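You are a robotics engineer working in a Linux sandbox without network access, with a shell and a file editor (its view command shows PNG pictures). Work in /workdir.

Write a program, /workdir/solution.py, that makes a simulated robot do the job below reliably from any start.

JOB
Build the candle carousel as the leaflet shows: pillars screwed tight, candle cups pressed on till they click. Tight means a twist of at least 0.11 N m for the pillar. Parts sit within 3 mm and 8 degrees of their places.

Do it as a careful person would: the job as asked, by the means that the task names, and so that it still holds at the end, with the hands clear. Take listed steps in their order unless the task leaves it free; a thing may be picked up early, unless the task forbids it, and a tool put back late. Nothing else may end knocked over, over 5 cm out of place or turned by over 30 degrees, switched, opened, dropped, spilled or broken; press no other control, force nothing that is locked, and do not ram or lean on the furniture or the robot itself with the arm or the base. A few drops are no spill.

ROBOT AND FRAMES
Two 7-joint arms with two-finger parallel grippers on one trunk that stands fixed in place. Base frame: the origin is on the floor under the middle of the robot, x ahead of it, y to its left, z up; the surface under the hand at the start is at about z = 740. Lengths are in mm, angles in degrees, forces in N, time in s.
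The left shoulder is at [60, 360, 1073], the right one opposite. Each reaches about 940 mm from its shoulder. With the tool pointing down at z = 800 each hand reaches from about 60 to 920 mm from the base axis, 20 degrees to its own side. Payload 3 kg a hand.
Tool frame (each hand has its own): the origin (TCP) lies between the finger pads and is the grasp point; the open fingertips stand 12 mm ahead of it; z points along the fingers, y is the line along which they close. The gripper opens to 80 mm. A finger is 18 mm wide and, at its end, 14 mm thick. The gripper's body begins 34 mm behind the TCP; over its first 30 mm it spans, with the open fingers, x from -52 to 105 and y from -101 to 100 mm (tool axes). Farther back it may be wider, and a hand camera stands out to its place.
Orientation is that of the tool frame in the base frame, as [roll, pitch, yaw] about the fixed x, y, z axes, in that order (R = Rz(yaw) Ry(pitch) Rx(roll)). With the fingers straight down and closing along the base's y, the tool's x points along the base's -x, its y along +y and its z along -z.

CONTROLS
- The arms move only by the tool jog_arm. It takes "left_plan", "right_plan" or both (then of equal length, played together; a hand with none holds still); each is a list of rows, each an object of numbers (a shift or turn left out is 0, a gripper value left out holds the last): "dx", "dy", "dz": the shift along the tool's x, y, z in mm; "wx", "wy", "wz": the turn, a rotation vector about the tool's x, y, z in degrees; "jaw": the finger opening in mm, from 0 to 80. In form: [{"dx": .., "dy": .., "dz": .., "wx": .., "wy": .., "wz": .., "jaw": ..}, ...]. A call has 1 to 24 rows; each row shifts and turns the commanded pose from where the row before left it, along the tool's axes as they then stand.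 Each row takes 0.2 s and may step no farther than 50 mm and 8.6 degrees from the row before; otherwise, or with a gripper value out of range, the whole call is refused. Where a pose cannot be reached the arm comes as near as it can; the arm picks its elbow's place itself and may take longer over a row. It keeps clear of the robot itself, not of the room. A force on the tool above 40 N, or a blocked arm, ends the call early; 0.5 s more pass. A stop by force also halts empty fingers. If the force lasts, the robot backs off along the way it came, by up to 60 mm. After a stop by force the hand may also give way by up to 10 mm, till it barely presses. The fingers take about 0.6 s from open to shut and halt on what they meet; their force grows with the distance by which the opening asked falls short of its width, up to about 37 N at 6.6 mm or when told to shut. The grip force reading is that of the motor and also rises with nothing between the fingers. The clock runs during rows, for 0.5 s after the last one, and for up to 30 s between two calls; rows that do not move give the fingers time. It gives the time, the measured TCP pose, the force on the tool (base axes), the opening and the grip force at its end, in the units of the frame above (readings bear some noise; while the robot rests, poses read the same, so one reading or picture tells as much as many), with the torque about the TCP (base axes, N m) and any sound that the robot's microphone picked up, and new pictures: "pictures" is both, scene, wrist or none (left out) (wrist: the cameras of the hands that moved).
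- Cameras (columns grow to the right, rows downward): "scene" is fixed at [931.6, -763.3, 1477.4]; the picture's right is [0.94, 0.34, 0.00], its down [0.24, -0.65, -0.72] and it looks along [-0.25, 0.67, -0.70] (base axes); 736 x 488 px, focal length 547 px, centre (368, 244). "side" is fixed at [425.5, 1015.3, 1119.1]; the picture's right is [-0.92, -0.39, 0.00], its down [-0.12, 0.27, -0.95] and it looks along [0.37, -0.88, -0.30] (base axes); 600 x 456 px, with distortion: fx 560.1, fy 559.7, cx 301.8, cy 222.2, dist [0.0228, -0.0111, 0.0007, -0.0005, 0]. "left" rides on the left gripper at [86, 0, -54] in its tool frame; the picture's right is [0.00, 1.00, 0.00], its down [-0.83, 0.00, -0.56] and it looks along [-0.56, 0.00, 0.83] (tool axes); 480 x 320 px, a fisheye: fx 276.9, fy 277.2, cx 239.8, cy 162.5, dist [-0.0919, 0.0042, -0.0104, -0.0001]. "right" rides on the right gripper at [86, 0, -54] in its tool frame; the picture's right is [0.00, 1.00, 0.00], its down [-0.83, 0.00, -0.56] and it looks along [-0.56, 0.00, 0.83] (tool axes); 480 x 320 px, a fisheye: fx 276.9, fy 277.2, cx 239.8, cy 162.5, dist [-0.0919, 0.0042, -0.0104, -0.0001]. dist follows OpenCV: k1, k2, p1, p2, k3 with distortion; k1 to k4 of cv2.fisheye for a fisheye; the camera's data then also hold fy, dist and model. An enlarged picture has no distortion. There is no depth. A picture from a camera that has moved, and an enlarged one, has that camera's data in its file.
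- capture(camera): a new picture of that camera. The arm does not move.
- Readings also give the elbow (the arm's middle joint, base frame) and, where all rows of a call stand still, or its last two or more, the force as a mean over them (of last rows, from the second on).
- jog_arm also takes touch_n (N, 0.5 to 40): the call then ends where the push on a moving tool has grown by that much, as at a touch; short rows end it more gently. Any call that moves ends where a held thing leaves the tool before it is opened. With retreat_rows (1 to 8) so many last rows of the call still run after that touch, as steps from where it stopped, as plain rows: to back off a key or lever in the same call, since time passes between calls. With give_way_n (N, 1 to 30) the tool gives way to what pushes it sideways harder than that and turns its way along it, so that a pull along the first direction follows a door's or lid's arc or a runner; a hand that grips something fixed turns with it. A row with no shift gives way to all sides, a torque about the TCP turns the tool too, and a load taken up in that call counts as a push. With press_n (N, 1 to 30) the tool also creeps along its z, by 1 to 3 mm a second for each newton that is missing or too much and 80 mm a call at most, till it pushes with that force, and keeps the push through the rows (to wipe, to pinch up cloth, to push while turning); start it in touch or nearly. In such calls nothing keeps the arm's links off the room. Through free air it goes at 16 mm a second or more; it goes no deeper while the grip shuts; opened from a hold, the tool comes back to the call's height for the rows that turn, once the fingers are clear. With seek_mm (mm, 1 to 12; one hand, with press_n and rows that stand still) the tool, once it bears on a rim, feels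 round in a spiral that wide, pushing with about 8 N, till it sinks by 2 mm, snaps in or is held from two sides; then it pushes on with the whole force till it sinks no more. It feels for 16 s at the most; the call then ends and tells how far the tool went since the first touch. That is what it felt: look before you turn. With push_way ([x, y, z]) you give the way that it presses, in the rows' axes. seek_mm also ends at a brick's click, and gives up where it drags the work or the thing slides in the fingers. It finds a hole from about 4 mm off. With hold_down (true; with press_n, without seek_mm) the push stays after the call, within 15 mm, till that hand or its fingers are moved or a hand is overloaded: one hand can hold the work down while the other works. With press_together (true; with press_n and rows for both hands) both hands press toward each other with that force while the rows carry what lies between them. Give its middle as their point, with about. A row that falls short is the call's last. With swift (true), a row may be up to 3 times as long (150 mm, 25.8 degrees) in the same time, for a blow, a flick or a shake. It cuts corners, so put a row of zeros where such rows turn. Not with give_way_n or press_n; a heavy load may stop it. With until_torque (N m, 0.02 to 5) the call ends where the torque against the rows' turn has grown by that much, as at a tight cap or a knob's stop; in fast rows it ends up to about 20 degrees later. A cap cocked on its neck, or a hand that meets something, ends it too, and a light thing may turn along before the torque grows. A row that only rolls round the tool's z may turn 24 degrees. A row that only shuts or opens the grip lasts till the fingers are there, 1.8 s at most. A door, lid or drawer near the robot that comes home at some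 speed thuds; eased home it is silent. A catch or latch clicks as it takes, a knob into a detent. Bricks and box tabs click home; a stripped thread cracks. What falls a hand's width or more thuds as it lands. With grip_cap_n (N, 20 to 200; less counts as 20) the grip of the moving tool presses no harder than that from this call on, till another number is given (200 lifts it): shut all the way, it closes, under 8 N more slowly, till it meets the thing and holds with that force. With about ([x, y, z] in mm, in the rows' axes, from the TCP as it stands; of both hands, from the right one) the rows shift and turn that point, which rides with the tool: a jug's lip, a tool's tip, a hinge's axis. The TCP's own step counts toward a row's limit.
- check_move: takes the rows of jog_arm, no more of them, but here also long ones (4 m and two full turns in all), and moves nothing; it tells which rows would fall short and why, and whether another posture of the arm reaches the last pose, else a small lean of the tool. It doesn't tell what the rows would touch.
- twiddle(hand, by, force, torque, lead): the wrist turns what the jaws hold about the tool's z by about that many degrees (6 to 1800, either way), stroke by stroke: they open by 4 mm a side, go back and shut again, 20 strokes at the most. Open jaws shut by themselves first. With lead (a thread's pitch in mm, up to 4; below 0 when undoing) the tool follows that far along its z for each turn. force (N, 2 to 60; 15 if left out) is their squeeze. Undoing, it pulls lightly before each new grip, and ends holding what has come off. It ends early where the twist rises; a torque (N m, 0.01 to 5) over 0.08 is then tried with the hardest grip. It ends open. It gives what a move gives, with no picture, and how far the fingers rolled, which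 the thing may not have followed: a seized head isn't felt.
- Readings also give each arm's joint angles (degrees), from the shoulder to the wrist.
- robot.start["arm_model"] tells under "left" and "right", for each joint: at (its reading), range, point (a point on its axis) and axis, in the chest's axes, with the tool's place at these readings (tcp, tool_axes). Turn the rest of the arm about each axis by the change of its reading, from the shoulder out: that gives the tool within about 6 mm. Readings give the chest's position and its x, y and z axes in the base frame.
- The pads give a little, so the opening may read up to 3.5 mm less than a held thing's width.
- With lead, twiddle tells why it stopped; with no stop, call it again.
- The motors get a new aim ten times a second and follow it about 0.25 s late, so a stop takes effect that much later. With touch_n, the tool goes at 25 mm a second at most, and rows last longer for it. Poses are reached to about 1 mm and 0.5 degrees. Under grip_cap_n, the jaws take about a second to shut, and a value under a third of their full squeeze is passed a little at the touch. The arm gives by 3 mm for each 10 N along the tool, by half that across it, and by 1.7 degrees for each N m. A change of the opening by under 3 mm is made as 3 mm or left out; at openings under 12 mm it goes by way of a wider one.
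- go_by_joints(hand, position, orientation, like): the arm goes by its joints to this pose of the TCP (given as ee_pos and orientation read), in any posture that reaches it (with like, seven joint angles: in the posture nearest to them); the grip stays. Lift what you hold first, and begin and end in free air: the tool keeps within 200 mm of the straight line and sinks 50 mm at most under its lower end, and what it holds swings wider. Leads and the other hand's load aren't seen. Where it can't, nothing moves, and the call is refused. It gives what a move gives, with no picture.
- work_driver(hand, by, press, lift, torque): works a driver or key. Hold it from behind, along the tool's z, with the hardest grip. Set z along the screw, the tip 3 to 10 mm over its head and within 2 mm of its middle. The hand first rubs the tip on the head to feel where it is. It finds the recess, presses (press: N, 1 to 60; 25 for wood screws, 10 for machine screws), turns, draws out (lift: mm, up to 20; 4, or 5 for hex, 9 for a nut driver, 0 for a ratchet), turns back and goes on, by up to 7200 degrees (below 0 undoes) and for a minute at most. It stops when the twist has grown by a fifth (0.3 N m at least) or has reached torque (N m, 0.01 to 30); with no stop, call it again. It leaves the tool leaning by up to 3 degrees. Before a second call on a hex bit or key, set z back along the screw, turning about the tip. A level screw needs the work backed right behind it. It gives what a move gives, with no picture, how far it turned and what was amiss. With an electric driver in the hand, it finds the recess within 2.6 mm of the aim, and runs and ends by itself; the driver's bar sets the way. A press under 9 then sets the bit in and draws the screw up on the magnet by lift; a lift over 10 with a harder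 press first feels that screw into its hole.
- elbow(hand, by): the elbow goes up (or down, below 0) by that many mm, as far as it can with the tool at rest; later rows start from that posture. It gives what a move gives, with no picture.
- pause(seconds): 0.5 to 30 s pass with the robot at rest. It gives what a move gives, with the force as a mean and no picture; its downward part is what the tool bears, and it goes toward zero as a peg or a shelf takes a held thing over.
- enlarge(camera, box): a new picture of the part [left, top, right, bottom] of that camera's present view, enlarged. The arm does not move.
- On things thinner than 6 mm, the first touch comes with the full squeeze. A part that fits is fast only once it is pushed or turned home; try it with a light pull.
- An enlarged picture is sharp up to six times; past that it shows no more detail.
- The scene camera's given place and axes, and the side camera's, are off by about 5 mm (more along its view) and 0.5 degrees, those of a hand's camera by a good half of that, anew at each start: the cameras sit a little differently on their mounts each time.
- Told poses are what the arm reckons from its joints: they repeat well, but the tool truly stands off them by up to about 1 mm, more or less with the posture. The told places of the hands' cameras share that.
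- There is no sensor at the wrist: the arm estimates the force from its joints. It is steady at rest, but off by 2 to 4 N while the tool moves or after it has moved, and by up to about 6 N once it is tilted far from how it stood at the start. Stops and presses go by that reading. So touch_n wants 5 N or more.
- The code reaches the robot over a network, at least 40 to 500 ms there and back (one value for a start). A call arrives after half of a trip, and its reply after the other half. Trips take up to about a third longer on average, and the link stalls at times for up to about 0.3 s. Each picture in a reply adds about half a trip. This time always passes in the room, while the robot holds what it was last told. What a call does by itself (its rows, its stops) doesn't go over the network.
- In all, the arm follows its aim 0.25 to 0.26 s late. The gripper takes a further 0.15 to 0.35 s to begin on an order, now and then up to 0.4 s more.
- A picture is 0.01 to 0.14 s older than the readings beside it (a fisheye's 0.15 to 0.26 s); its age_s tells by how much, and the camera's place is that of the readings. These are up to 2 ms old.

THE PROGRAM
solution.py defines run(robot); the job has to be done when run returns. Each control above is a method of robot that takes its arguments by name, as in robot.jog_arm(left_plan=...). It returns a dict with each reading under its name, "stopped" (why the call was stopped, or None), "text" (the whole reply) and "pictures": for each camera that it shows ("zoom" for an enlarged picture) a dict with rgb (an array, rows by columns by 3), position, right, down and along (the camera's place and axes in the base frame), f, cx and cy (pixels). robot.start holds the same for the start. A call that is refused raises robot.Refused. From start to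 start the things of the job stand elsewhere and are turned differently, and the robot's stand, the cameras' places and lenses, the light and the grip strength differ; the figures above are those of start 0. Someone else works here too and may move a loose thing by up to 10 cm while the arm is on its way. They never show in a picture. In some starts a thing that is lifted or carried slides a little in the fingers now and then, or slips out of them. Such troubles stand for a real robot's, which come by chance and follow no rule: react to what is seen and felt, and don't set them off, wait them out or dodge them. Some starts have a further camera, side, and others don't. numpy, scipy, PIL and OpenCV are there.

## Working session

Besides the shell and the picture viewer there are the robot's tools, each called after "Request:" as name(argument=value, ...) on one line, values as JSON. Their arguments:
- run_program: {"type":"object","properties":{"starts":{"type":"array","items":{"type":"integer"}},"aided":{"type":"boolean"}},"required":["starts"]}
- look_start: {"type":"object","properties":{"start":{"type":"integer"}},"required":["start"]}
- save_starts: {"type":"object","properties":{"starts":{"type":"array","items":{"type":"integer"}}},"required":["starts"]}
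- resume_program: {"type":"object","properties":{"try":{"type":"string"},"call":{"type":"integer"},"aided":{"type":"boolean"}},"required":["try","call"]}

Start 0 reads:
time_s: 0.0
left_ee_pos: [673.8, 119.5, 1060.4]
left_orientation: [180.0, 0.0, -180.0]
left_wrist_force: [0.0, 0.0, 0.0]
left_moment: [0.0, 0.0, 0.0]
left_opening: 80.1
left_grip_force: 0.0
left_joint angles: [18.6, 20.1, 3.2, 93.0, -1.2, 67.1, 22.1]
left_elbow: [235.1, 296.0, 1341.9]
right_ee_pos: [551.5, -294.9, 1054.1]
right_orientation: [-180.0, 0.0, -180.0]
right_wrist_force: [0.0, 0.0, 0.0]
right_moment: [0.0, 0.0, 0.0]
right_opening: 80.1
right_grip_force: 0.0
right_joint angles: [4.3, -7.7, 3.2, 130.1, 0.5, 57.6, 7.2]
right_elbow: [98.9, -353.0, 1397.0]
chest position: [0.0, 0.1, 1073.0]
chest axes: [[1.0, 0.0, 0.0], [0.0, 1.0, 0.0], [0.0, 0.0, 1.0]]
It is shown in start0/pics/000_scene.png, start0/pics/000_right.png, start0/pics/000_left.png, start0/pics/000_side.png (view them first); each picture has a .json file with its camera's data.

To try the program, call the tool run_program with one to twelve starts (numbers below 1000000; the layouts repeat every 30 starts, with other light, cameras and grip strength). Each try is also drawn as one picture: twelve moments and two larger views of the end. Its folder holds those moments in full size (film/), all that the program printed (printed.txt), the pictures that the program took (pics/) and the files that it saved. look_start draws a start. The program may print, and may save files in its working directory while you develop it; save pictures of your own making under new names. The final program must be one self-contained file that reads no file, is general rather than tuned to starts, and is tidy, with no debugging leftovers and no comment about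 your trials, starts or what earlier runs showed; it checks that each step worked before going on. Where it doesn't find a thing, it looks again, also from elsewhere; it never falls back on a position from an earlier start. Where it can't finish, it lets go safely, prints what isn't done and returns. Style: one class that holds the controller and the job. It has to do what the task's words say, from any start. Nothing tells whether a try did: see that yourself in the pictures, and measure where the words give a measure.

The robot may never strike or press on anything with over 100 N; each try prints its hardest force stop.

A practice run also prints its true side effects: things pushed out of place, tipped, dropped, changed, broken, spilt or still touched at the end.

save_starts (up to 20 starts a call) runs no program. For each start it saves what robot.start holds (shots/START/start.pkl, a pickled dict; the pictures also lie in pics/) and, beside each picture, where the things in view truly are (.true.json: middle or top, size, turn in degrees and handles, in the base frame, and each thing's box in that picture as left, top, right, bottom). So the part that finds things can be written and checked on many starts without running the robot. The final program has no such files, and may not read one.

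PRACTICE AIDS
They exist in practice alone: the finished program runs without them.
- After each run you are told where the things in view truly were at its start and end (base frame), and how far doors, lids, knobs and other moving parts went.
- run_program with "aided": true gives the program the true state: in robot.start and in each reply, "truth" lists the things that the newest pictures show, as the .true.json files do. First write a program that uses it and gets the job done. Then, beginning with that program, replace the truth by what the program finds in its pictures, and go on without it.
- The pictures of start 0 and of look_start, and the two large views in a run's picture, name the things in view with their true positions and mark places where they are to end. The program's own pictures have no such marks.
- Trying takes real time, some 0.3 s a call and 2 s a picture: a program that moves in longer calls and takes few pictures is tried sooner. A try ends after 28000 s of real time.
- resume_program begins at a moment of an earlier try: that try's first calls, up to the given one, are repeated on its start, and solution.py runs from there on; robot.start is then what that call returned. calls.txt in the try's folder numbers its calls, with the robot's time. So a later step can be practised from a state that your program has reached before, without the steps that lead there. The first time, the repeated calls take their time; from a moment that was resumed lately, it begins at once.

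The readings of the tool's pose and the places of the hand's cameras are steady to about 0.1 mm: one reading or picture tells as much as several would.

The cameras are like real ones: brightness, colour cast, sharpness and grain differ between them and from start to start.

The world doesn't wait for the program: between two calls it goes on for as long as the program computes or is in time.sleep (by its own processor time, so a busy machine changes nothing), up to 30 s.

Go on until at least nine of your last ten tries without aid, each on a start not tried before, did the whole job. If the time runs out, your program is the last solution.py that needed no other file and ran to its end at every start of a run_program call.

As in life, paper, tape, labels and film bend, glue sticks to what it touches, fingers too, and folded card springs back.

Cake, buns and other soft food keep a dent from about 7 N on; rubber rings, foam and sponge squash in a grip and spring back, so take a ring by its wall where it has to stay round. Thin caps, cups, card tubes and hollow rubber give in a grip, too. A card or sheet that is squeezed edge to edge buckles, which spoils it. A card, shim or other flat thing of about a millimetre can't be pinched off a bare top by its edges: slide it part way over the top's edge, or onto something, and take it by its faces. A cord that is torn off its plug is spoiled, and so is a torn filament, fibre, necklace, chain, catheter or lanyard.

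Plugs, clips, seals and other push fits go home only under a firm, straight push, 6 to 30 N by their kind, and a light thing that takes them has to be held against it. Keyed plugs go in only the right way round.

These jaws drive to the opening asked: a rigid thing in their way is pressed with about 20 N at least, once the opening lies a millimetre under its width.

```bash
cd /workdir; ls -laR . | head -50; cat start0/pics/*.json; nproc; python3 -c "import cv2, scipy, numpy; print(cv2.__version__, scipy.__version__, numpy.__version__)"
```

```text
.:
total 16
drwxr-xr-x  4 agent agent 4096 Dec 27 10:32 .
drwxr-xr-x 22 root  root  4096 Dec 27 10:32 ..
drwxr-xr-x  2 agent agent 4096 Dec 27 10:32 pics
drwxr-xr-x  3 agent agent 4096 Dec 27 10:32 start0

./pics:
total 8
drwxr-xr-x 2 agent agent 4096 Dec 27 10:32 .
drwxr-xr-x 4 agent agent 4096 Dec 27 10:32 ..

./start0:
total 12
drwxr-xr-x 3 agent agent 4096 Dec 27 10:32 .
drwxr-xr-x 4 agent agent 4096 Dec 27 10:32 ..
drwxr-xr-x 2 agent agent 4096 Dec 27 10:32 pics

./start0/pics:
total 1372
drwxr-xr-x 2 agent agent   4096 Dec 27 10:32 .
drwxr-xr-x 3 agent agent   4096 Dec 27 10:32 ..
-rw-r--r-- 1 agent agent    269 Jan  1  1970 000_left.json
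-rw-r--r-- 1 agent agent 252248 Jan  1  1970 000_left.png
-rw-r--r-- 1 agent agent    274 Jan  1  1970 000_right.json
-rw-r--r-- 1 agent agent 227307 Jan  1  1970 000_right.png
-rw-r--r-- 1 agent agent    194 Jan  1  1970 000_scene.json
-rw-r--r-- 1 agent agent 500170 Jan  1  1970 000_scene.png
-rw-r--r-- 1 agent agent    277 Jan  1  1970 000_side.json
-rw-r--r-- 1 agent agent 392593 Jan  1  1970 000_side.png
{"position": [587.5, 119.7, 1115.0], "right": [-0.0003, 1.0, -0.0], "down": [0.8274, 0.0003, 0.5617], "along": [0.5617, 0.0002, -0.8274], "f": 276.9, "cx": 239.8, "cy": 162.5, "fy": 277.2, "dist": [-0.0919, 0.0042, -0.0104, -0.0001], "model": "fisheye", "age_s": 0.245}{"position": [465.0, -294.2, 1108.1], "right": [-0.0004, 1.0, -0.0004], "down": [0.8273, 0.0006, 0.5618], "along": [0.5618, -0.0001, -0.8273], "f": 276.9, "cx": 239.8, "cy": 162.5, "fy": 277.2, "dist": [-0.0919, 0.0042, -0.0104, -0.0001], "model": "fisheye", "age_s": 0.258}{"position": [931.6, -763.3, 1477.4], "right": [0.939, 0.344, 0.0], "down": [0.2395, -0.6539, -0.7176], "along": [-0.2468, 0.6739, -0.6964], "f": 546.7, "cx": 368.0, "cy": 244.0, "age_s": 0.088}{"position": [425.5, 1015.3, 1119.1], "right": [-0.9199, -0.3921, 0.0], "down": [-0.1165, 0.2733, -0.9549], "along": [0.3744, -0.8784, -0.2971], "f": 560.1, "cx": 301.8, "cy": 222.2, "fy": 559.7, "dist": [0.0228, -0.0111, 0.0007, -0.0005, 0], "model": "radial", "age_s": 0.073}2
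4.12.0 1.16.1 2.3.5
```

View /workdir/start0/pics/000_scene.png

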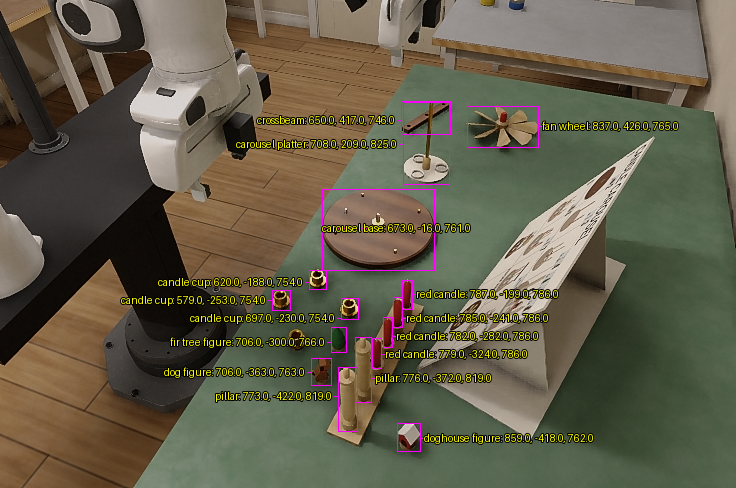

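View /workdir/start0/pics/000_right.png

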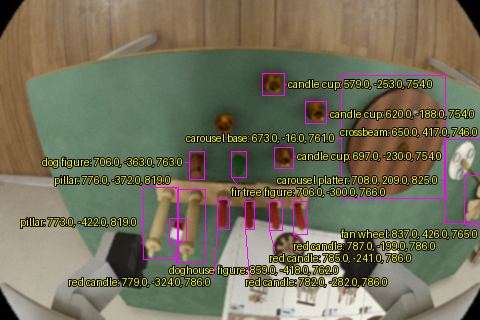

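View /workdir/start0/pics/000_left.png

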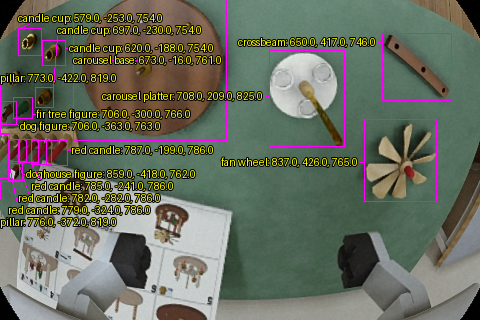

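View /workdir/start0/pics/000_side.png

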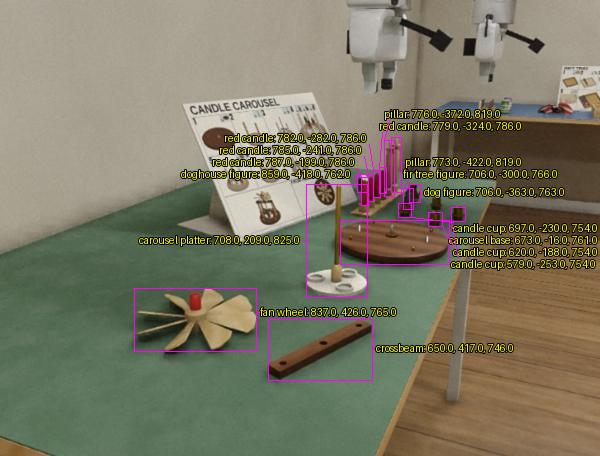

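Request:
save_starts(starts=[0,1,2,3,4,5,6,7,8,9,10,11,12,13,14,15,16,17,18,19])

```text
shots/0: start.pkl, pics/000_scene.true.json, pics/000_right.true.json, pics/000_left.true.json, pics/000_side.true.json
shots/1: start.pkl, pics/000_scene.true.json, pics/000_right.true.json, pics/000_left.true.json, pics/000_side.true.json
shots/2: start.pkl, pics/000_scene.true.json, pics/000_right.true.json, pics/000_left.true.json, pics/000_side.true.json
shots/3: start.pkl, pics/000_scene.true.json, pics/000_right.true.json, pics/000_left.true.json, pics/000_side.true.json
shots/4: start.pkl, pics/000_scene.true.json, pics/000_right.true.json, pics/000_left.true.json, pics/000_side.true.json
shots/5: start.pkl, pics/000_scene.true.json, pics/000_right.true.json, pics/000_left.true.json, pics/000_side.true.json
shots/6: start.pkl, pics/000_scene.true.json, pics/000_right.true.json, pics/000_left.true.json, pics/000_side.true.json
shots/7: start.pkl, pics/000_scene.true.json, pics/000_right.true.json, pics/000_left.true.json, pics/000_side.true.json
shots/8: start.pkl, pics/000_scene.true.json, pics/000_right.true.json, pics/000_left.true.json, pics/000_side.true.json
shots/9: start.pkl, pics/000_scene.true.json, pics/000_right.true.json, pics/000_left.true.json, pics/000_side.true.json
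shots/10: start.pkl, pics/000_scene.true.json, pics/000_right.true.json, pics/000_left.true.json, pics/000_side.true.json
shots/11: start.pkl, pics/000_scene.true.json, pics/000_right.true.json, pics/000_left.true.json, pics/000_side.true.json
shots/12: start.pkl, pics/000_scene.true.json, pics/000_right.true.json, pics/000_left.true.json, pics/000_side.true.json
shots/13: start.pkl, pics/000_scene.true.json, pics/000_right.true.json, pics/000_left.true.json, pics/000_side.true.json
shots/14: start.pkl, pics/000_scene.true.json, pics/000_right.true.json, pics/000_left.true.json, pics/000_side.true.json
shots/15: start.pkl, pics/000_scene.true.json, pics/000_right.true.json, pics/000_left.true.json, pics/000_side.true.json
shots/16: start.pkl, pics/000_scene.true.json, pics/000_right.true.json, pics/000_left.true.json, pics/000_side.true.json
shots/17: start.pkl, pics/000_scene.true.json, pics/000_right.true.json, pics/000_left.true.json, pics/000_side.true.json
shots/18: start.pkl, pics/000_scene.true.json, pics/000_right.true.json, pics/000_left.true.json, pics/000_side.true.json
shots/19: start.pkl, pics/000_scene.true.json, pics/000_right.true.json, pics/000_left.true.json, pics/000_side.true.json
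```

```bash
cd /workdir; ls -R shots | head -40; for f in shots/0/pics/*.true.json shots/0/*.true.json; do echo $f; cat $f; echo; done
```

```text
shots:
0
1
10
11
12
13
14
15
16
17
18
19
2
3
4
5
6
7
8
9

shots/0:
pics
start.pkl

shots/0/pics:
000_left.json
000_left.png
000_left.true.json
000_right.json
000_right.png
000_right.true.json
000_scene.json
000_scene.png
000_scene.true.json
000_side.json
000_side.png
000_side.true.json

shots/0/pics/000_left.true.json
{"time_s": 0.0, "things": [{"name": "carousel base", "centre": [673.0, -16.0, 761.0], "size": [220.0, 220.0, 43.0], "yaw": 176.0, "tilt": 0, "foot_top_z": [740.0, 783.0], "box": [73, -15, 226, 140]}, {"name": "carousel platter", "centre": [708.0, 209.0, 825.0], "size": [100.0, 100.0, 170.0], "yaw": 103.0, "tilt": 0, "foot_top_z": [740.0, 910.0], "box": [269, 50, 344, 146]}, {"name": "dog figure", "centre": [706.0, -363.0, 763.0], "size": [26.0, 22.0, 47.0], "yaw": 32.0, "tilt": 0, "foot_top_z": [740.0, 787.0], "box": [-1, 101, 16, 124]}, {"name": "doghouse figure", "centre": [859.0, -418.0, 762.0], "size": [26.0, 22.0, 44.0], "yaw": 158.0, "tilt": 0, "foot_top_z": [740.0, 784.0], "box": [8, 163, 22, 180]}, {"name": "fir tree figure", "centre": [706.0, -300.0, 766.0], "size": [24.0, 24.0, 52.0], "yaw": -66.0, "tilt": 0, "foot_top_z": [740.0, 792.0], "box": [13, 97, 32, 118]}, {"name": "crossbeam", "centre": [650.0, 417.0, 746.0], "size": [170.0, 22.0, 12.0], "yaw": -113.0, "tilt": 0, "foot_top_z": [740.0, 752.0], "box": [382, 33, 451, 100]}, {"name": "fan wheel", "centre": [837.0, 426.0, 765.0], "size": [170.0, 170.0, 50.0], "yaw": -32.0, "tilt": 0, "foot_top_z": [740.0, 790.0], "box": [364, 119, 436, 201]}, {"name": "red candle", "centre": [787.0, -199.0, 786.0], "size": [13.0, 13.0, 76.0], "yaw": -94.0, "tilt":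 0, "foot_top_z": [748.0, 824.0], "box": [46, 140, 67, 165]}, {"name": "red candle", "centre": [785.0, -241.0, 786.0], "size": [13.0, 13.0, 76.0], "yaw": -94.0, "tilt": 0, "foot_top_z": [748.0, 824.0], "box": [31, 140, 51, 164]}, {"name": "red candle", "centre": [782.0, -282.0, 786.0], "size": [13.0, 13.0, 76.0], "yaw": -94.0, "tilt": 0, "foot_top_z": [748.0, 824.0], "box": [18, 139, 38, 162]}, {"name": "red candle", "centre": [779.0, -324.0, 786.0], "size": [13.0, 13.0, 76.0], "yaw": -94.0, "tilt": 0, "foot_top_z": [748.0, 824.0], "box": [8, 139, 26, 161]}, {"name": "pillar", "centre": [776.0, -372.0, 819.0], "size": [22.0, 22.0, 143.0], "yaw": -4.0, "tilt": 0, "foot_top_z": [748.0, 891.0], "box": [-16, 133, 19, 181]}, {"name": "pillar", "centre": [773.0, -422.0, 819.0], "size": [22.0, 22.0, 143.0], "yaw": -4.0, "tilt": 0, "foot_top_z": [748.0, 891.0], "box": [-24, 134, 9, 178]}, {"name": "candle cup", "centre": [697.0, -230.0, 754.0], "size": [30.0, 30.0, 28.0], "yaw": 150.0, "tilt": 0, "foot_top_z": [740.0, 768.0], "box": [35, 87, 53, 107]}, {"name": "candle cup", "centre": [620.0, -188.0, 754.0], "size": [30.0, 30.0, 28.0], "yaw": 42.0, "tilt": 0, "foot_top_z": [740.0, 768.0], "box": [42, 40, 65, 65]}, {"name": "candle cup", "centre": [579.0, -253.0, 754.0], "size": [30.0, 30.0, 28.0], "yaw": 61.0, "tilt": 0, "foot_top_z": [740.0, 768.0], "box": [18, 28, 41, 55]}]}
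shots/0/pics/000_right.true.json
{"time_s": 0.0, "things": [{"name": "carousel base", "centre": [673.0, -16.0, 761.0], "size": [220.0, 220.0, 43.0], "yaw": 176.0, "tilt": 0, "foot_top_z": [740.0, 783.0], "box": [341, 75, 445, 198]}, {"name": "carousel platter", "centre": [708.0, 209.0, 825.0], "size": [100.0, 100.0, 170.0], "yaw": 103.0, "tilt": 0, "foot_top_z": [740.0, 910.0], "box": [444, 139, 497, 223]}, {"name": "dog figure", "centre": [706.0, -363.0, 763.0], "size": [26.0, 22.0, 47.0], "yaw": 32.0, "tilt": 0, "foot_top_z": [740.0, 787.0], "box": [189, 151, 204, 179]}, {"name": "doghouse figure", "centre": [859.0, -418.0, 762.0], "size": [26.0, 22.0, 44.0], "yaw": 158.0, "tilt": 0, "foot_top_z": [740.0, 784.0], "box": [169, 218, 186, 241]}, {"name": "fir tree figure", "centre": [706.0, -300.0, 766.0], "size": [24.0, 24.0, 52.0], "yaw": -66.0, "tilt": 0, "foot_top_z": [740.0, 792.0], "box": [231, 151, 246, 177]}, {"name": "crossbeam", "centre": [650.0, 417.0, 746.0], "size": [170.0, 22.0, 12.0], "yaw": -113.0, "tilt": 0, "foot_top_z": [740.0, 752.0], "box": [491, 126, 507, 159]}, {"name": "fan wheel", "centre": [837.0, 426.0, 765.0], "size": [170.0, 170.0, 50.0], "yaw": -32.0, "tilt": 0, "foot_top_z": [740.0, 790.0], "box": [464, 175, 496, 223]}, {"name": "red candle", "centre": [787.0, -199.0, 786.0], "size": [13.0, 13.0, 76.0], "yaw": -94.0, "tilt": 0, "foot_top_z": [748.0, 824.0], "box": [293, 201, 307, 234]}, {"name": "red candle", "centre": [785.0, -241.0, 786.0], "size": [13.0, 13.0, 76.0], "yaw": -94.0, "tilt": 0, "foot_top_z": [748.0, 824.0], "box": [269, 200, 282, 230]}, {"name": "red candle", "centre": [782.0, -282.0, 786.0], "size": [13.0, 13.0, 76.0], "yaw": -94.0, "tilt": 0, "foot_top_z": [748.0, 824.0], "box": [245, 201, 254, 229]}, {"name": "red candle",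 "centre": [779.0, -324.0, 786.0], "size": [13.0, 13.0, 76.0], "yaw": -94.0, "tilt": 0, "foot_top_z": [748.0, 824.0], "box": [217, 199, 229, 229]}, {"name": "pillar", "centre": [776.0, -372.0, 819.0], "size": [22.0, 22.0, 143.0], "yaw": -4.0, "tilt": 0, "foot_top_z": [748.0, 891.0], "box": [177, 189, 205, 262]}, {"name": "pillar", "centre": [773.0, -422.0, 819.0], "size": [22.0, 22.0, 143.0], "yaw": -4.0, "tilt": 0, "foot_top_z": [748.0, 891.0], "box": [143, 187, 178, 259]}, {"name": "candle cup", "centre": [697.0, -230.0, 754.0], "size": [30.0, 30.0, 28.0], "yaw": 150.0, "tilt": 0, "foot_top_z": [740.0, 768.0], "box": [274, 147, 293, 168]}, {"name": "candle cup", "centre": [620.0, -188.0, 754.0], "size": [30.0, 30.0, 28.0], "yaw": 42.0, "tilt": 0, "foot_top_z": [740.0, 768.0], "box": [305, 101, 326, 123]}, {"name": "candle cup", "centre": [579.0, -253.0, 754.0], "size": [30.0, 30.0, 28.0], "yaw": 61.0, "tilt": 0, "foot_top_z": [740.0, 768.0], "box": [262, 73, 284, 95]}]}
shots/0/pics/000_scene.true.json
{"time_s": 0.0, "things": [{"name": "carousel base", "centre": [673.0, -16.0, 761.0], "size": [220.0, 220.0, 43.0], "yaw": 176.0, "tilt": 0, "foot_top_z": [740.0, 783.0], "box": [322, 189, 434, 270]}, {"name": "carousel platter", "centre": [708.0, 209.0, 825.0], "size": [100.0, 100.0, 170.0], "yaw": 103.0, "tilt": 0, "foot_top_z": [740.0, 910.0], "box": [403, 102, 449, 184]}, {"name": "dog figure", "centre": [706.0, -363.0, 763.0], "size": [26.0, 22.0, 47.0], "yaw": 32.0, "tilt": 0, "foot_top_z": [740.0, 787.0], "box": [311, 358, 331, 385]}, {"name": "doghouse figure", "centre": [859.0, -418.0, 762.0], "size": [26.0, 22.0, 44.0], "yaw": 158.0, "tilt": 0, "foot_top_z": [740.0, 784.0], "box": [397, 423, 420, 451]}, {"name": "fir tree figure", "centre": [706.0, -300.0, 766.0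], "size": [24.0, 24.0, 52.0], "yaw": -66.0, "tilt": 0, "foot_top_z": [740.0, 792.0], "box": [331, 327, 346, 352]}, {"name": "crossbeam", "centre": [650.0, 417.0, 746.0], "size": [170.0, 22.0, 12.0], "yaw": -113.0, "tilt": 0, "foot_top_z": [740.0, 752.0], "box": [401, 101, 450, 134]}, {"name": "fan wheel", "centre": [837.0, 426.0, 765.0], "size": [170.0, 170.0, 50.0], "yaw": -32.0, "tilt": 0, "foot_top_z": [740.0, 790.0], "box": [467, 106, 538, 147]}, {"name": "red candle", "centre": [787.0, -199.0, 786.0], "size": [13.0, 13.0, 76.0], "yaw": -94.0, "tilt": 0, "foot_top_z": [748.0, 824.0], "box": [402, 280, 412, 309]}, {"name": "red candle", "centre": [785.0, -241.0, 786.0], "size": [13.0, 13.0, 76.0], "yaw": -94.0, "tilt": 0, "foot_top_z": [748.0, 824.0], "box": [393, 297, 402, 327]}, {"name": "red candle", "centre": [782.0, -282.0, 786.0], "size": [13.0, 13.0, 76.0], "yaw": -94.0, "tilt": 0, "foot_top_z": [748.0, 824.0], "box": [383, 317, 392, 347]}, {"name": "red candle", "centre": [779.0, -324.0, 786.0], "size": [13.0, 13.0, 76.0], "yaw": -94.0, "tilt": 0, "foot_top_z": [748.0, 824.0], "box": [372, 338, 381, 368]}, {"name": "pillar", "centre": [776.0, -372.0, 819.0], "size": [22.0, 22.0, 143.0], "yaw": -4.0, "tilt": 0, "foot_top_z": [748.0, 891.0], "box": [355, 337, 371, 402]}, {"name": "pillar", "centre": [773.0, -422.0, 819.0], "size": [22.0, 22.0, 143.0], "yaw": -4.0, "tilt": 0, "foot_top_z": [748.0, 891.0], "box": [338, 367, 357, 431]}, {"name": "candle cup", "centre": [697.0, -230.0, 754.0], "size": [30.0, 30.0, 28.0], "yaw": 150.0, "tilt": 0, "foot_top_z": [740.0, 768.0], "box": [341, 298, 358, 319]}, {"name": "candle cup", "centre": [620.0, -188.0, 754.0], "size": [30.0, 30.0, 28.0], "yaw": 42.0, "tilt": 0, "foot_top_z": [740.0, 768.0], "box": [309, 270, 326, 289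]}, {"name": "candle cup", "centre": [579.0, -253.0, 754.0], "size": [30.0, 30.0, 28.0], "yaw": 61.0, "tilt": 0, "foot_top_z": [740.0, 768.0], "box": [272, 290, 290, 310]}]}
shots/0/pics/000_side.true.json
{"time_s": 0.0, "things": [{"name": "carousel base", "centre": [673.0, -16.0, 761.0], "size": [220.0, 220.0, 43.0], "yaw": 176.0, "tilt": 0, "foot_top_z": [740.0, 783.0], "box": [340, 220, 449, 264]}, {"name": "carousel platter", "centre": [708.0, 209.0, 825.0], "size": [100.0, 100.0, 170.0], "yaw": 103.0, "tilt": 0, "foot_top_z": [740.0, 910.0], "box": [306, 184, 367, 297]}, {"name": "dog figure", "centre": [706.0, -363.0, 763.0], "size": [26.0, 22.0, 47.0], "yaw": 32.0, "tilt": 0, "foot_top_z": [740.0, 787.0], "box": [409, 184, 420, 202]}, {"name": "doghouse figure", "centre": [859.0, -418.0, 762.0], "size": [26.0, 22.0, 44.0], "yaw": 158.0, "tilt": 0, "foot_top_z": [740.0, 784.0], "box": [357, 174, 368, 192]}, {"name": "fir tree figure", "centre": [706.0, -300.0, 766.0], "size": [24.0, 24.0, 52.0], "yaw": -66.0, "tilt": 0, "foot_top_z": [740.0, 792.0], "box": [403, 188, 413, 209]}, {"name": "crossbeam", "centre": [650.0, 417.0, 746.0], "size": [170.0, 22.0, 12.0], "yaw": -113.0, "tilt": 0, "foot_top_z": [740.0, 752.0], "box": [268, 319, 372, 380]}, {"name": "fan wheel", "centre": [837.0, 426.0, 765.0], "size": [170.0, 170.0, 50.0], "yaw": -32.0, "tilt": 0, "foot_top_z": [740.0, 790.0], "box": [134, 288, 256, 351]}, {"name": "red candle", "centre": [787.0, -199.0, 786.0], "size": [13.0, 13.0, 76.0], "yaw": -94.0, "tilt": 0, "foot_top_z": [748.0, 824.0], "box": [361, 177, 368, 205]}, {"name": "red candle", "centre": [785.0, -241.0, 786.0], "size": [13.0, 13.0, 76.0], "yaw": -94.0, "tilt": 0, "foot_top_z": [748.0, 824.0], "box": [368, 174, 373, 201]}, {"name": "red candle",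 "centre": [782.0, -282.0, 786.0], "size": [13.0, 13.0, 76.0], "yaw": -94.0, "tilt": 0, "foot_top_z": [748.0, 824.0], "box": [373, 170, 380, 197]}, {"name": "red candle", "centre": [779.0, -324.0, 786.0], "size": [13.0, 13.0, 76.0], "yaw": -94.0, "tilt": 0, "foot_top_z": [748.0, 824.0], "box": [379, 167, 386, 193]}, {"name": "pillar", "centre": [776.0, -372.0, 819.0], "size": [22.0, 22.0, 143.0], "yaw": -4.0, "tilt": 0, "foot_top_z": [748.0, 891.0], "box": [384, 140, 394, 196]}, {"name": "pillar", "centre": [773.0, -422.0, 819.0], "size": [22.0, 22.0, 143.0], "yaw": -4.0, "tilt": 0, "foot_top_z": [748.0, 891.0], "box": [391, 137, 401, 192]}, {"name": "candle cup", "centre": [697.0, -230.0, 754.0], "size": [30.0, 30.0, 28.0], "yaw": 150.0, "tilt": 0, "foot_top_z": [740.0, 768.0], "box": [398, 203, 411, 217]}, {"name": "candle cup", "centre": [620.0, -188.0, 754.0], "size": [30.0, 30.0, 28.0], "yaw": 42.0, "tilt": 0, "foot_top_z": [740.0, 768.0], "box": [428, 212, 442, 226]}, {"name": "candle cup", "centre": [579.0, -253.0, 754.0], "size": [30.0, 30.0, 28.0], "yaw": 61.0, "tilt": 0, "foot_top_z": [740.0, 768.0], "box": [451, 207, 465, 221]}]}
shots/0/*.true.json
cat: 'shots/0/*.true.json': No such file or directory
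```

```bash
cd /workdir; cat > /tmp/m.py <<'E'
import pickle, numpy as np, cv2
from PIL import Image
s=pickle.load(open('shots/0/start.pkl','rb'))
for k,v in s.items():
    if k=='pictures':
        for c,p in v.items(): print(c,{a:(b.shape if a=='rgb' else b) for a,b in p.items()})
    else: print(k,repr(v))
ims=[]
for i in range(20):
    s=pickle.load(open(f'shots/{i}/start.pkl','rb'))
    im=s['pictures']['scene']['rgb'].copy()
    print(i,list(s['pictures']),im.shape,s['left_ee_pos'],s['right_ee_pos'],s['pictures']['scene']['position'],s['pictures']['scene']['f'], s['chest position'], s['pictures']['left']['rgb'].shape)
    im=cv2.resize(im,(736,488))
    cv2.putText(im,str(i),(10,30),0,1,(255,255,0),2)
    ims.append(im)
for j in range(0,20,6):
    x=ims[j:j+6]
    while len(x)<6: x.append(x[0]*0)
    Image.fromarray(np.vstack([np.hstack(x[0:2]),np.hstack(x[2:4]),np.hstack(x[4:6])])).save(f'/tmp/m{j}.png')
E
python3 /tmp/m.py
```

```text
stopped None
text 'time_s: 0.0\nleft_ee_pos: [673.8, 119.5, 1060.4]\nleft_orientation: [180.0, 0.0, -180.0]\nleft_wrist_force: [0.0, 0.0, 0.0]\nleft_moment: [0.0, 0.0, 0.0]\nleft_opening: 80.1\nleft_grip_force: 0.0\nleft_joint angles: [18.6, 20.1, 3.2, 93.0, -1.2, 67.1, 22.1]\nleft_elbow: [235.1, 296.0, 1341.9]\nright_ee_pos: [551.5, -294.9, 1054.1]\nright_orientation: [-180.0, 0.0, -180.0]\nright_wrist_force: [0.0, 0.0, 0.0]\nright_moment: [0.0, 0.0, 0.0]\nright_opening: 80.1\nright_grip_force: 0.0\nright_joint angles: [4.3, -7.7, 3.2, 130.1, 0.5, 57.6, 7.2]\nright_elbow: [98.9, -353.0, 1397.0]\nchest position: [0.0, 0.1, 1073.0]\nchest axes: [[1.0, 0.0, 0.0], [0.0, 1.0, 0.0], [0.0, 0.0, 1.0]]'
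time_s 0.0
left_ee_pos [673.8, 119.5, 1060.4]
left_orientation [180.0, 0.0, -180.0]
left_wrist_force [0.0, 0.0, 0.0]
left_moment [0.0, 0.0, 0.0]
left_opening 80.1
left_grip_force 0.0
left_joint angles [18.6, 20.1, 3.2, 93.0, -1.2, 67.1, 22.1]
left_elbow [235.1, 296.0, 1341.9]
right_ee_pos [551.5, -294.9, 1054.1]
right_orientation [-180.0, 0.0, -180.0]
right_wrist_force [0.0, 0.0, 0.0]
right_moment [0.0, 0.0, 0.0]
right_opening 80.1
right_grip_force 0.0
right_joint angles [4.3, -7.7, 3.2, 130.1, 0.5, 57.6, 7.2]
right_elbow [98.9, -353.0, 1397.0]
chest position [0.0, 0.1, 1073.0]
chest axes [[1.0, 0.0, 0.0], [0.0, 1.0, 0.0], [0.0, 0.0, 1.0]]
scene {'position': array([ 931.6, -763.3, 1477.4]), 'right': array([0.939, 0.344, 0.   ]), 'down': array([ 0.2395, -0.6539, -0.7176]), 'along': array([-0.2468,  0.6739, -0.6964]), 'f': 546.7, 'cx': 368.0, 'cy': 244.0, 'age_s': 0.088, 'rgb': (488, 736, 3)}
right {'position': array([ 465. , -294.2, 1108.1]), 'right': array([-4.e-04,  1.e+00, -4.e-04]), 'down': array([8.273e-01, 6.000e-04, 5.618e-01]), 'along': array([ 5.618e-01, -1.000e-04, -8.273e-01]), 'f': 276.9, 'cx': 239.8, 'cy': 162.5, 'fy': 277.2, 'dist': array([-0.0919,  0.0042, -0.0104, -0.0001]), 'model': 'fisheye', 'age_s': 0.258, 'rgb': (320, 480, 3)}
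left {'position': array([ 587.5,  119.7, 1115. ]), 'right': array([-3.e-04,  1.e+00, -0.e+00]), 'down': array([8.274e-01, 3.000e-04, 5.617e-01]), 'along': array([ 5.617e-01,  2.000e-04, -8.274e-01]), 'f': 276.9, 'cx': 239.8, 'cy': 162.5, 'fy': 277.2, 'dist': array([-0.0919,  0.0042, -0.0104, -0.0001]), 'model': 'fisheye', 'age_s': 0.245, 'rgb': (320, 480, 3)}
side {'position': array([ 425.5, 1015.3, 1119.1]), 'right': array([-0.9199, -0.3921,  0.    ]), 'down': array([-0.1165,  0.2733, -0.9549]), 'along': array([ 0.3744, -0.8784, -0.2971]), 'f': 560.1, 'cx': 301.8, 'cy': 222.2, 'fy': 559.7, 'dist': array([ 0.0228, -0.0111,  0.0007, -0.0005,  0.    ]), 'model': 'radial', 'age_s': 0.073, 'rgb': (456, 600, 3)}
arm_model {'left': {'at': [18.63, 20.05, 3.22, 92.96, -1.22, 67.05, 22.12], 'range': [[-164.0, 164.0], [-99.0, 99.0], [-164.0, 164.0], [6.0, 174.0], [-164.0, 164.0], [-33.0, 179.0], [-209.0, 119.0]], 'point': [[60.0, 360.0, 0.0], [60.0, 360.0, 0.0], [162.7, 325.4, 296.8], [234.5, 296.3, 268.6], [592.5, 152.5, 194.6], [592.5, 152.5, 194.6], [673.9, 119.4, 87.5]], 'axis': [[0.0, 0.0, -1.0], [0.3195, 0.9476, 0.0], [-0.3249, 0.1096, -0.9394], [0.3691, 0.9292, -0.0193], [-0.8528, 0.3468, 0.3904], [0.3768, 0.9263, 0.0002], [0.0005, -0.0005, 1.0]], 'slides': [False, False, False, False, False, False, False], 'tcp': [673.9, 119.5, -12.5], 'tool_axes': [[-1.0, 0.0004, 0.0005], [0.0004, 1.0, 0.0005], [-0.0005, 0.0005, -1.0]]}, 'right': {'at': [4.25, -7.74, 3.18, 130.11, 0.5, 57.64, 7.15], 'range': [[-164.0, 164.0], [-99.0, 99.0], [-164.0, 164.0], [6.0, 174.0], [-164.0, 164.0], [-33.0, 179.0], [-209.0, 119.0]], 'point': [[60.0, -360.0, 0.0], [60.0, -360.0, 0.0], [17.6, -363.2, 313.1], [98.6, -352.5, 324.2], [464.1, -306.0, 188.3], [464.1, -306.0, 188.3], [551.4, -295.1, 81.2]],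 'axis': [[0.0, 0.0, 1.0], [-0.0742, 0.9972, 0.0], [-0.1343, -0.01, 0.9909], [-0.1289, 0.9916, -0.0075], [0.838, 0.1049, -0.5355], [-0.1243, 0.9923, -0.0001], [-0.0002, -0.0001, -1.0]], 'slides': [False, False, False, False, False, False, False], 'tcp': [551.4, -295.1, -18.8], 'tool_axes': [[-1.0, 0.0002, 0.0002], [0.0002, 1.0, -0.0001], [-0.0002, -0.0001, -1.0]]}}
0 ['scene', 'right', 'left', 'side'] (488, 736, 3) [673.8, 119.5, 1060.4] [551.5, -294.9, 1054.1] [ 931.6 -763.3 1477.4] 546.7 [0.0, 0.1, 1073.0] (320, 480, 3)
1 ['scene', 'right', 'left', 'side'] (488, 736, 3) [663.2, 134.8, 1029.3] [540.5, -419.0, 982.8] [ 625.7 -800.8 1487.4] 527.4 [0.2, -0.0, 1073.1] (320, 480, 3)
2 ['scene', 'right', 'left', 'side'] (488, 736, 3) [537.5, 120.1, 1046.2] [516.9, -322.8, 1075.0] [ 497.  -992.8 1670.8] 670.4 [0.1, -0.0, 1073.1] (320, 480, 3)
3 ['scene', 'right', 'left', 'side'] (488, 736, 3) [527.6, 191.1, 1072.7] [445.3, -278.6, 1051.5] [ 428.1 -569.2 1515. ] 658.1 [0.0, -0.2, 1073.1] (320, 480, 3)
4 ['scene', 'right', 'left', 'side'] (488, 736, 3) [583.4, 39.4, 985.4] [481.9, -474.1, 1067.1] [  180.3 -1538.9  1836.3] 670.4 [-0.1, 0.1, 1073.1] (320, 480, 3)
5 ['scene', 'right', 'left', 'side'] (488, 736, 3) [537.6, 136.1, 1063.6] [503.9, -337.4, 1061.2] [ 514.1 -662.9 1627.4] 527.1 [0.0, 0.0, 1073.0] (320, 480, 3)
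6 ['scene', 'right', 'left', 'side'] (488, 736, 3) [482.8, 44.5, 990.7] [508.0, -453.7, 990.2] [ 387.4 -821.  1582.6] 535.6 [-0.2, 0.1, 1073.1] (320, 480, 3)
7 ['scene', 'right', 'left', 'side'] (488, 736, 3) [632.7, 120.8, 996.8] [487.5, -252.1, 1080.0] [ 491.8 -565.1 1734.6] 527.3 [-0.1, -0.3, 1073.0] (320, 480, 3)
8 ['scene', 'right', 'left', 'side'] (488, 736, 3) [544.8, 173.2, 1030.7] [596.2, -257.2, 1078.9] [ 511.2  795.2 1549.5] 408.4 [0.0, 0.1, 1072.9] (320, 480, 3)
9 ['scene', 'right', 'left', 'side'] (488, 736, 3) [480.1, 72.7, 1023.5] [552.9, -384.0, 1028.7] [ 623.8 -686.1 1666.3] 561.1 [-0.1, 0.0, 1073.0] (320, 480, 3)
10 ['scene', 'right', 'left', 'side'] (488, 736, 3) [639.3, 121.3, 1077.4] [317.3, -691.6, 1069.6] [ 236.2 -894.  1638.3] 670.4 [-0.1, -0.1, 1073.2] (320, 480, 3)
11 ['scene', 'right', 'left', 'side'] (488, 736, 3) [506.9, 174.1, 1050.3] [584.1, -314.4, 1006.6] [ 735.3  692.1 1546. ] 413.9 [0.0, 0.0, 1073.0] (320, 480, 3)
12 ['scene', 'right', 'left', 'side'] (488, 736, 3) [478.5, 80.9, 1034.4] [503.2, -426.0, 1024.8] [ 593.8 -994.8 1453.9] 548.9 [0.1, -0.1, 1073.1] (320, 480, 3)
13 ['scene', 'right', 'left', 'side'] (488, 736, 3) [631.6, 132.8, 984.1] [477.6, -356.2, 992.6] [ 890.2 -855.  1412.3] 592.2 [0.0, -0.0, 1073.0] (320, 480, 3)
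14 ['scene', 'right', 'left', 'side'] (488, 736, 3) [591.7, 262.5, 1019.9] [614.0, -311.9, 1047.1] [ 987.8 -833.9 1780.5] 670.4 [0.0, -0.2, 1073.0] (320, 480, 3)
15 ['scene', 'right', 'left', 'side'] (488, 736, 3) [503.2, 141.4, 998.2] [566.4, -316.9, 1079.3] [ 674.1 -743.9 1550.7] 538.4 [0.0, -0.0, 1073.0] (320, 480, 3)
16 ['scene', 'right', 'left', 'side'] (488, 736, 3) [649.7, 211.9, 1055.3] [482.6, -317.4, 1005.9] [ 380.1 -617.8 1729. ] 567.8 [-0.1, -0.2, 1072.9] (320, 480, 3)
17 ['scene', 'right', 'left', 'side'] (488, 736, 3) [592.1, 122.5, 1030.5] [552.7, -337.2, 1060.2] [1116.3 -791.3 1986. ] 670.4 [0.1, 0.0, 1072.9] (320, 480, 3)
18 ['scene', 'right', 'left', 'side'] (488, 736, 3) [499.9, 213.4, 1066.1] [338.5, -674.2, 996.1] [ 312.4 -772.1 1740. ] 631.2 [-0.1, 0.1, 1072.9] (320, 480, 3)
19 ['scene', 'right', 'left', 'side'] (488, 736, 3) [518.1, 187.4, 1019.8] [554.9, -326.1, 1006.2] [ 427.8  823.  2001. ] 564.2 [0.0, 0.1, 1073.1] (320, 480, 3)
```

View /tmp/m0.png

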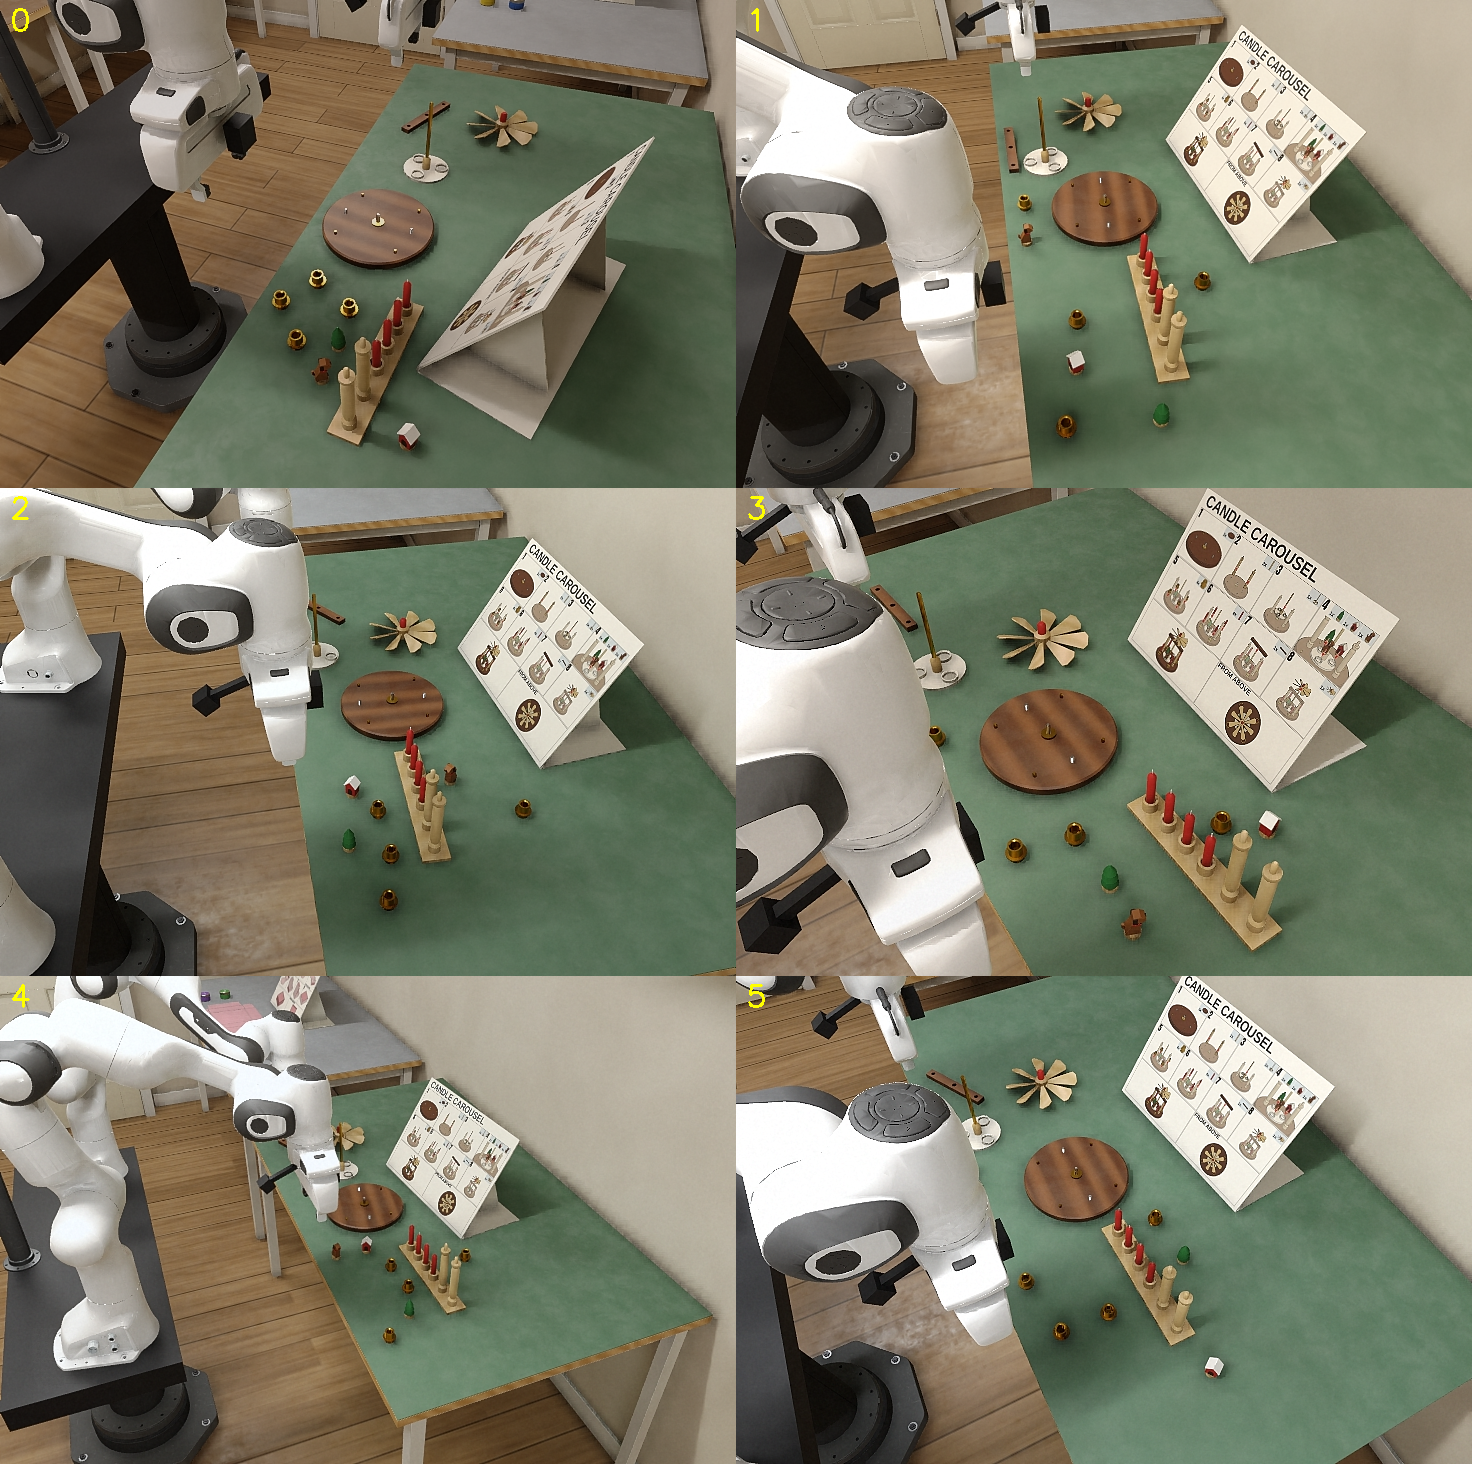

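View /tmp/m6.png

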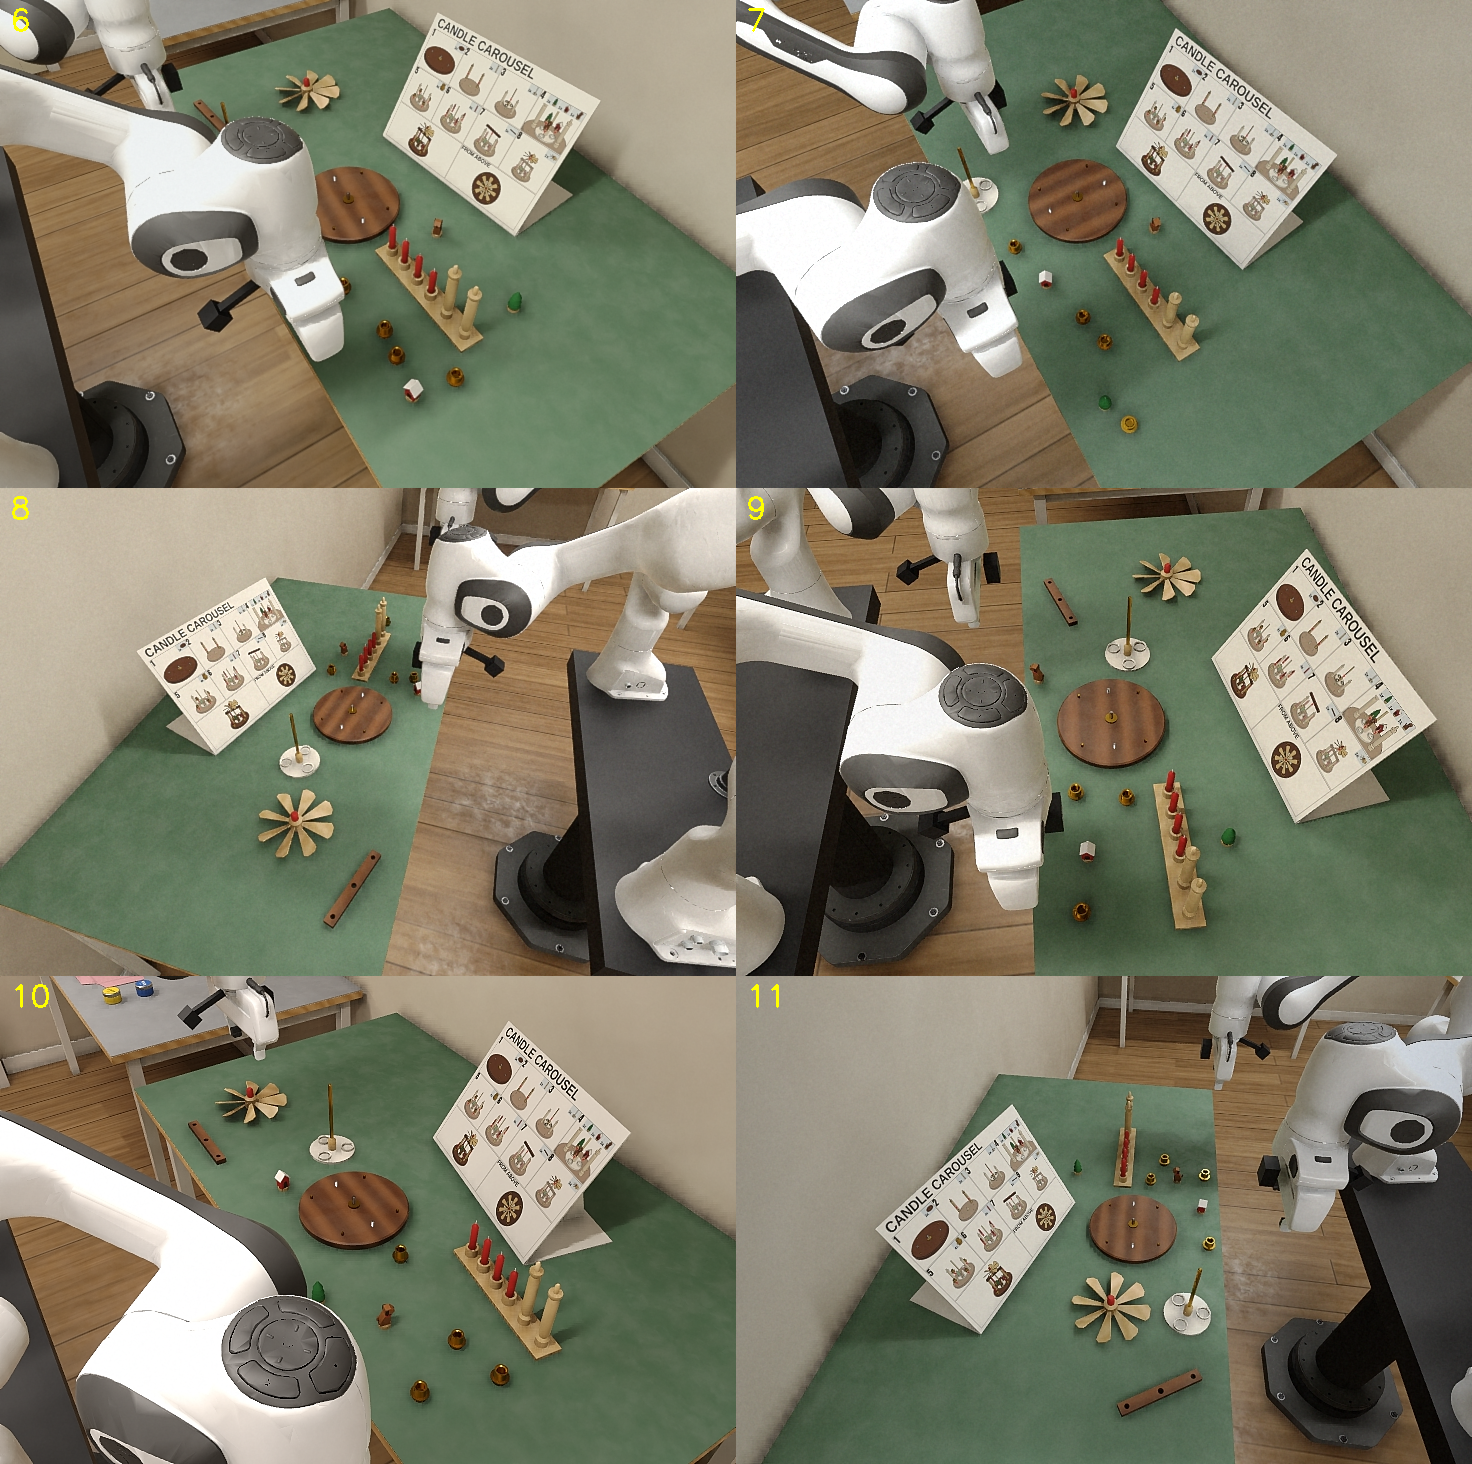

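Request:
save_starts(starts=[20,21,22,23,24,25,26,27,28,29])

```text
shots/20: start.pkl, pics/000_scene.true.json, pics/000_right.true.json, pics/000_left.true.json, pics/000_side.true.json
shots/21: start.pkl, pics/000_scene.true.json, pics/000_right.true.json, pics/000_left.true.json, pics/000_side.true.json
shots/22: start.pkl, pics/000_scene.true.json, pics/000_right.true.json, pics/000_left.true.json, pics/000_side.true.json
shots/23: start.pkl, pics/000_scene.true.json, pics/000_right.true.json, pics/000_left.true.json, pics/000_side.true.json
shots/24: start.pkl, pics/000_scene.true.json, pics/000_right.true.json, pics/000_left.true.json, pics/000_side.true.json
shots/25: start.pkl, pics/000_scene.true.json, pics/000_right.true.json, pics/000_left.true.json, pics/000_side.true.json
shots/26: start.pkl, pics/000_scene.true.json, pics/000_right.true.json, pics/000_left.true.json, pics/000_side.true.json
shots/27: start.pkl, pics/000_scene.true.json, pics/000_right.true.json, pics/000_left.true.json, pics/000_side.true.json
shots/28: start.pkl, pics/000_scene.true.json, pics/000_right.true.json, pics/000_left.true.json, pics/000_side.true.json
shots/29: start.pkl, pics/000_scene.true.json, pics/000_right.true.json, pics/000_left.true.json, pics/000_side.true.json
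```

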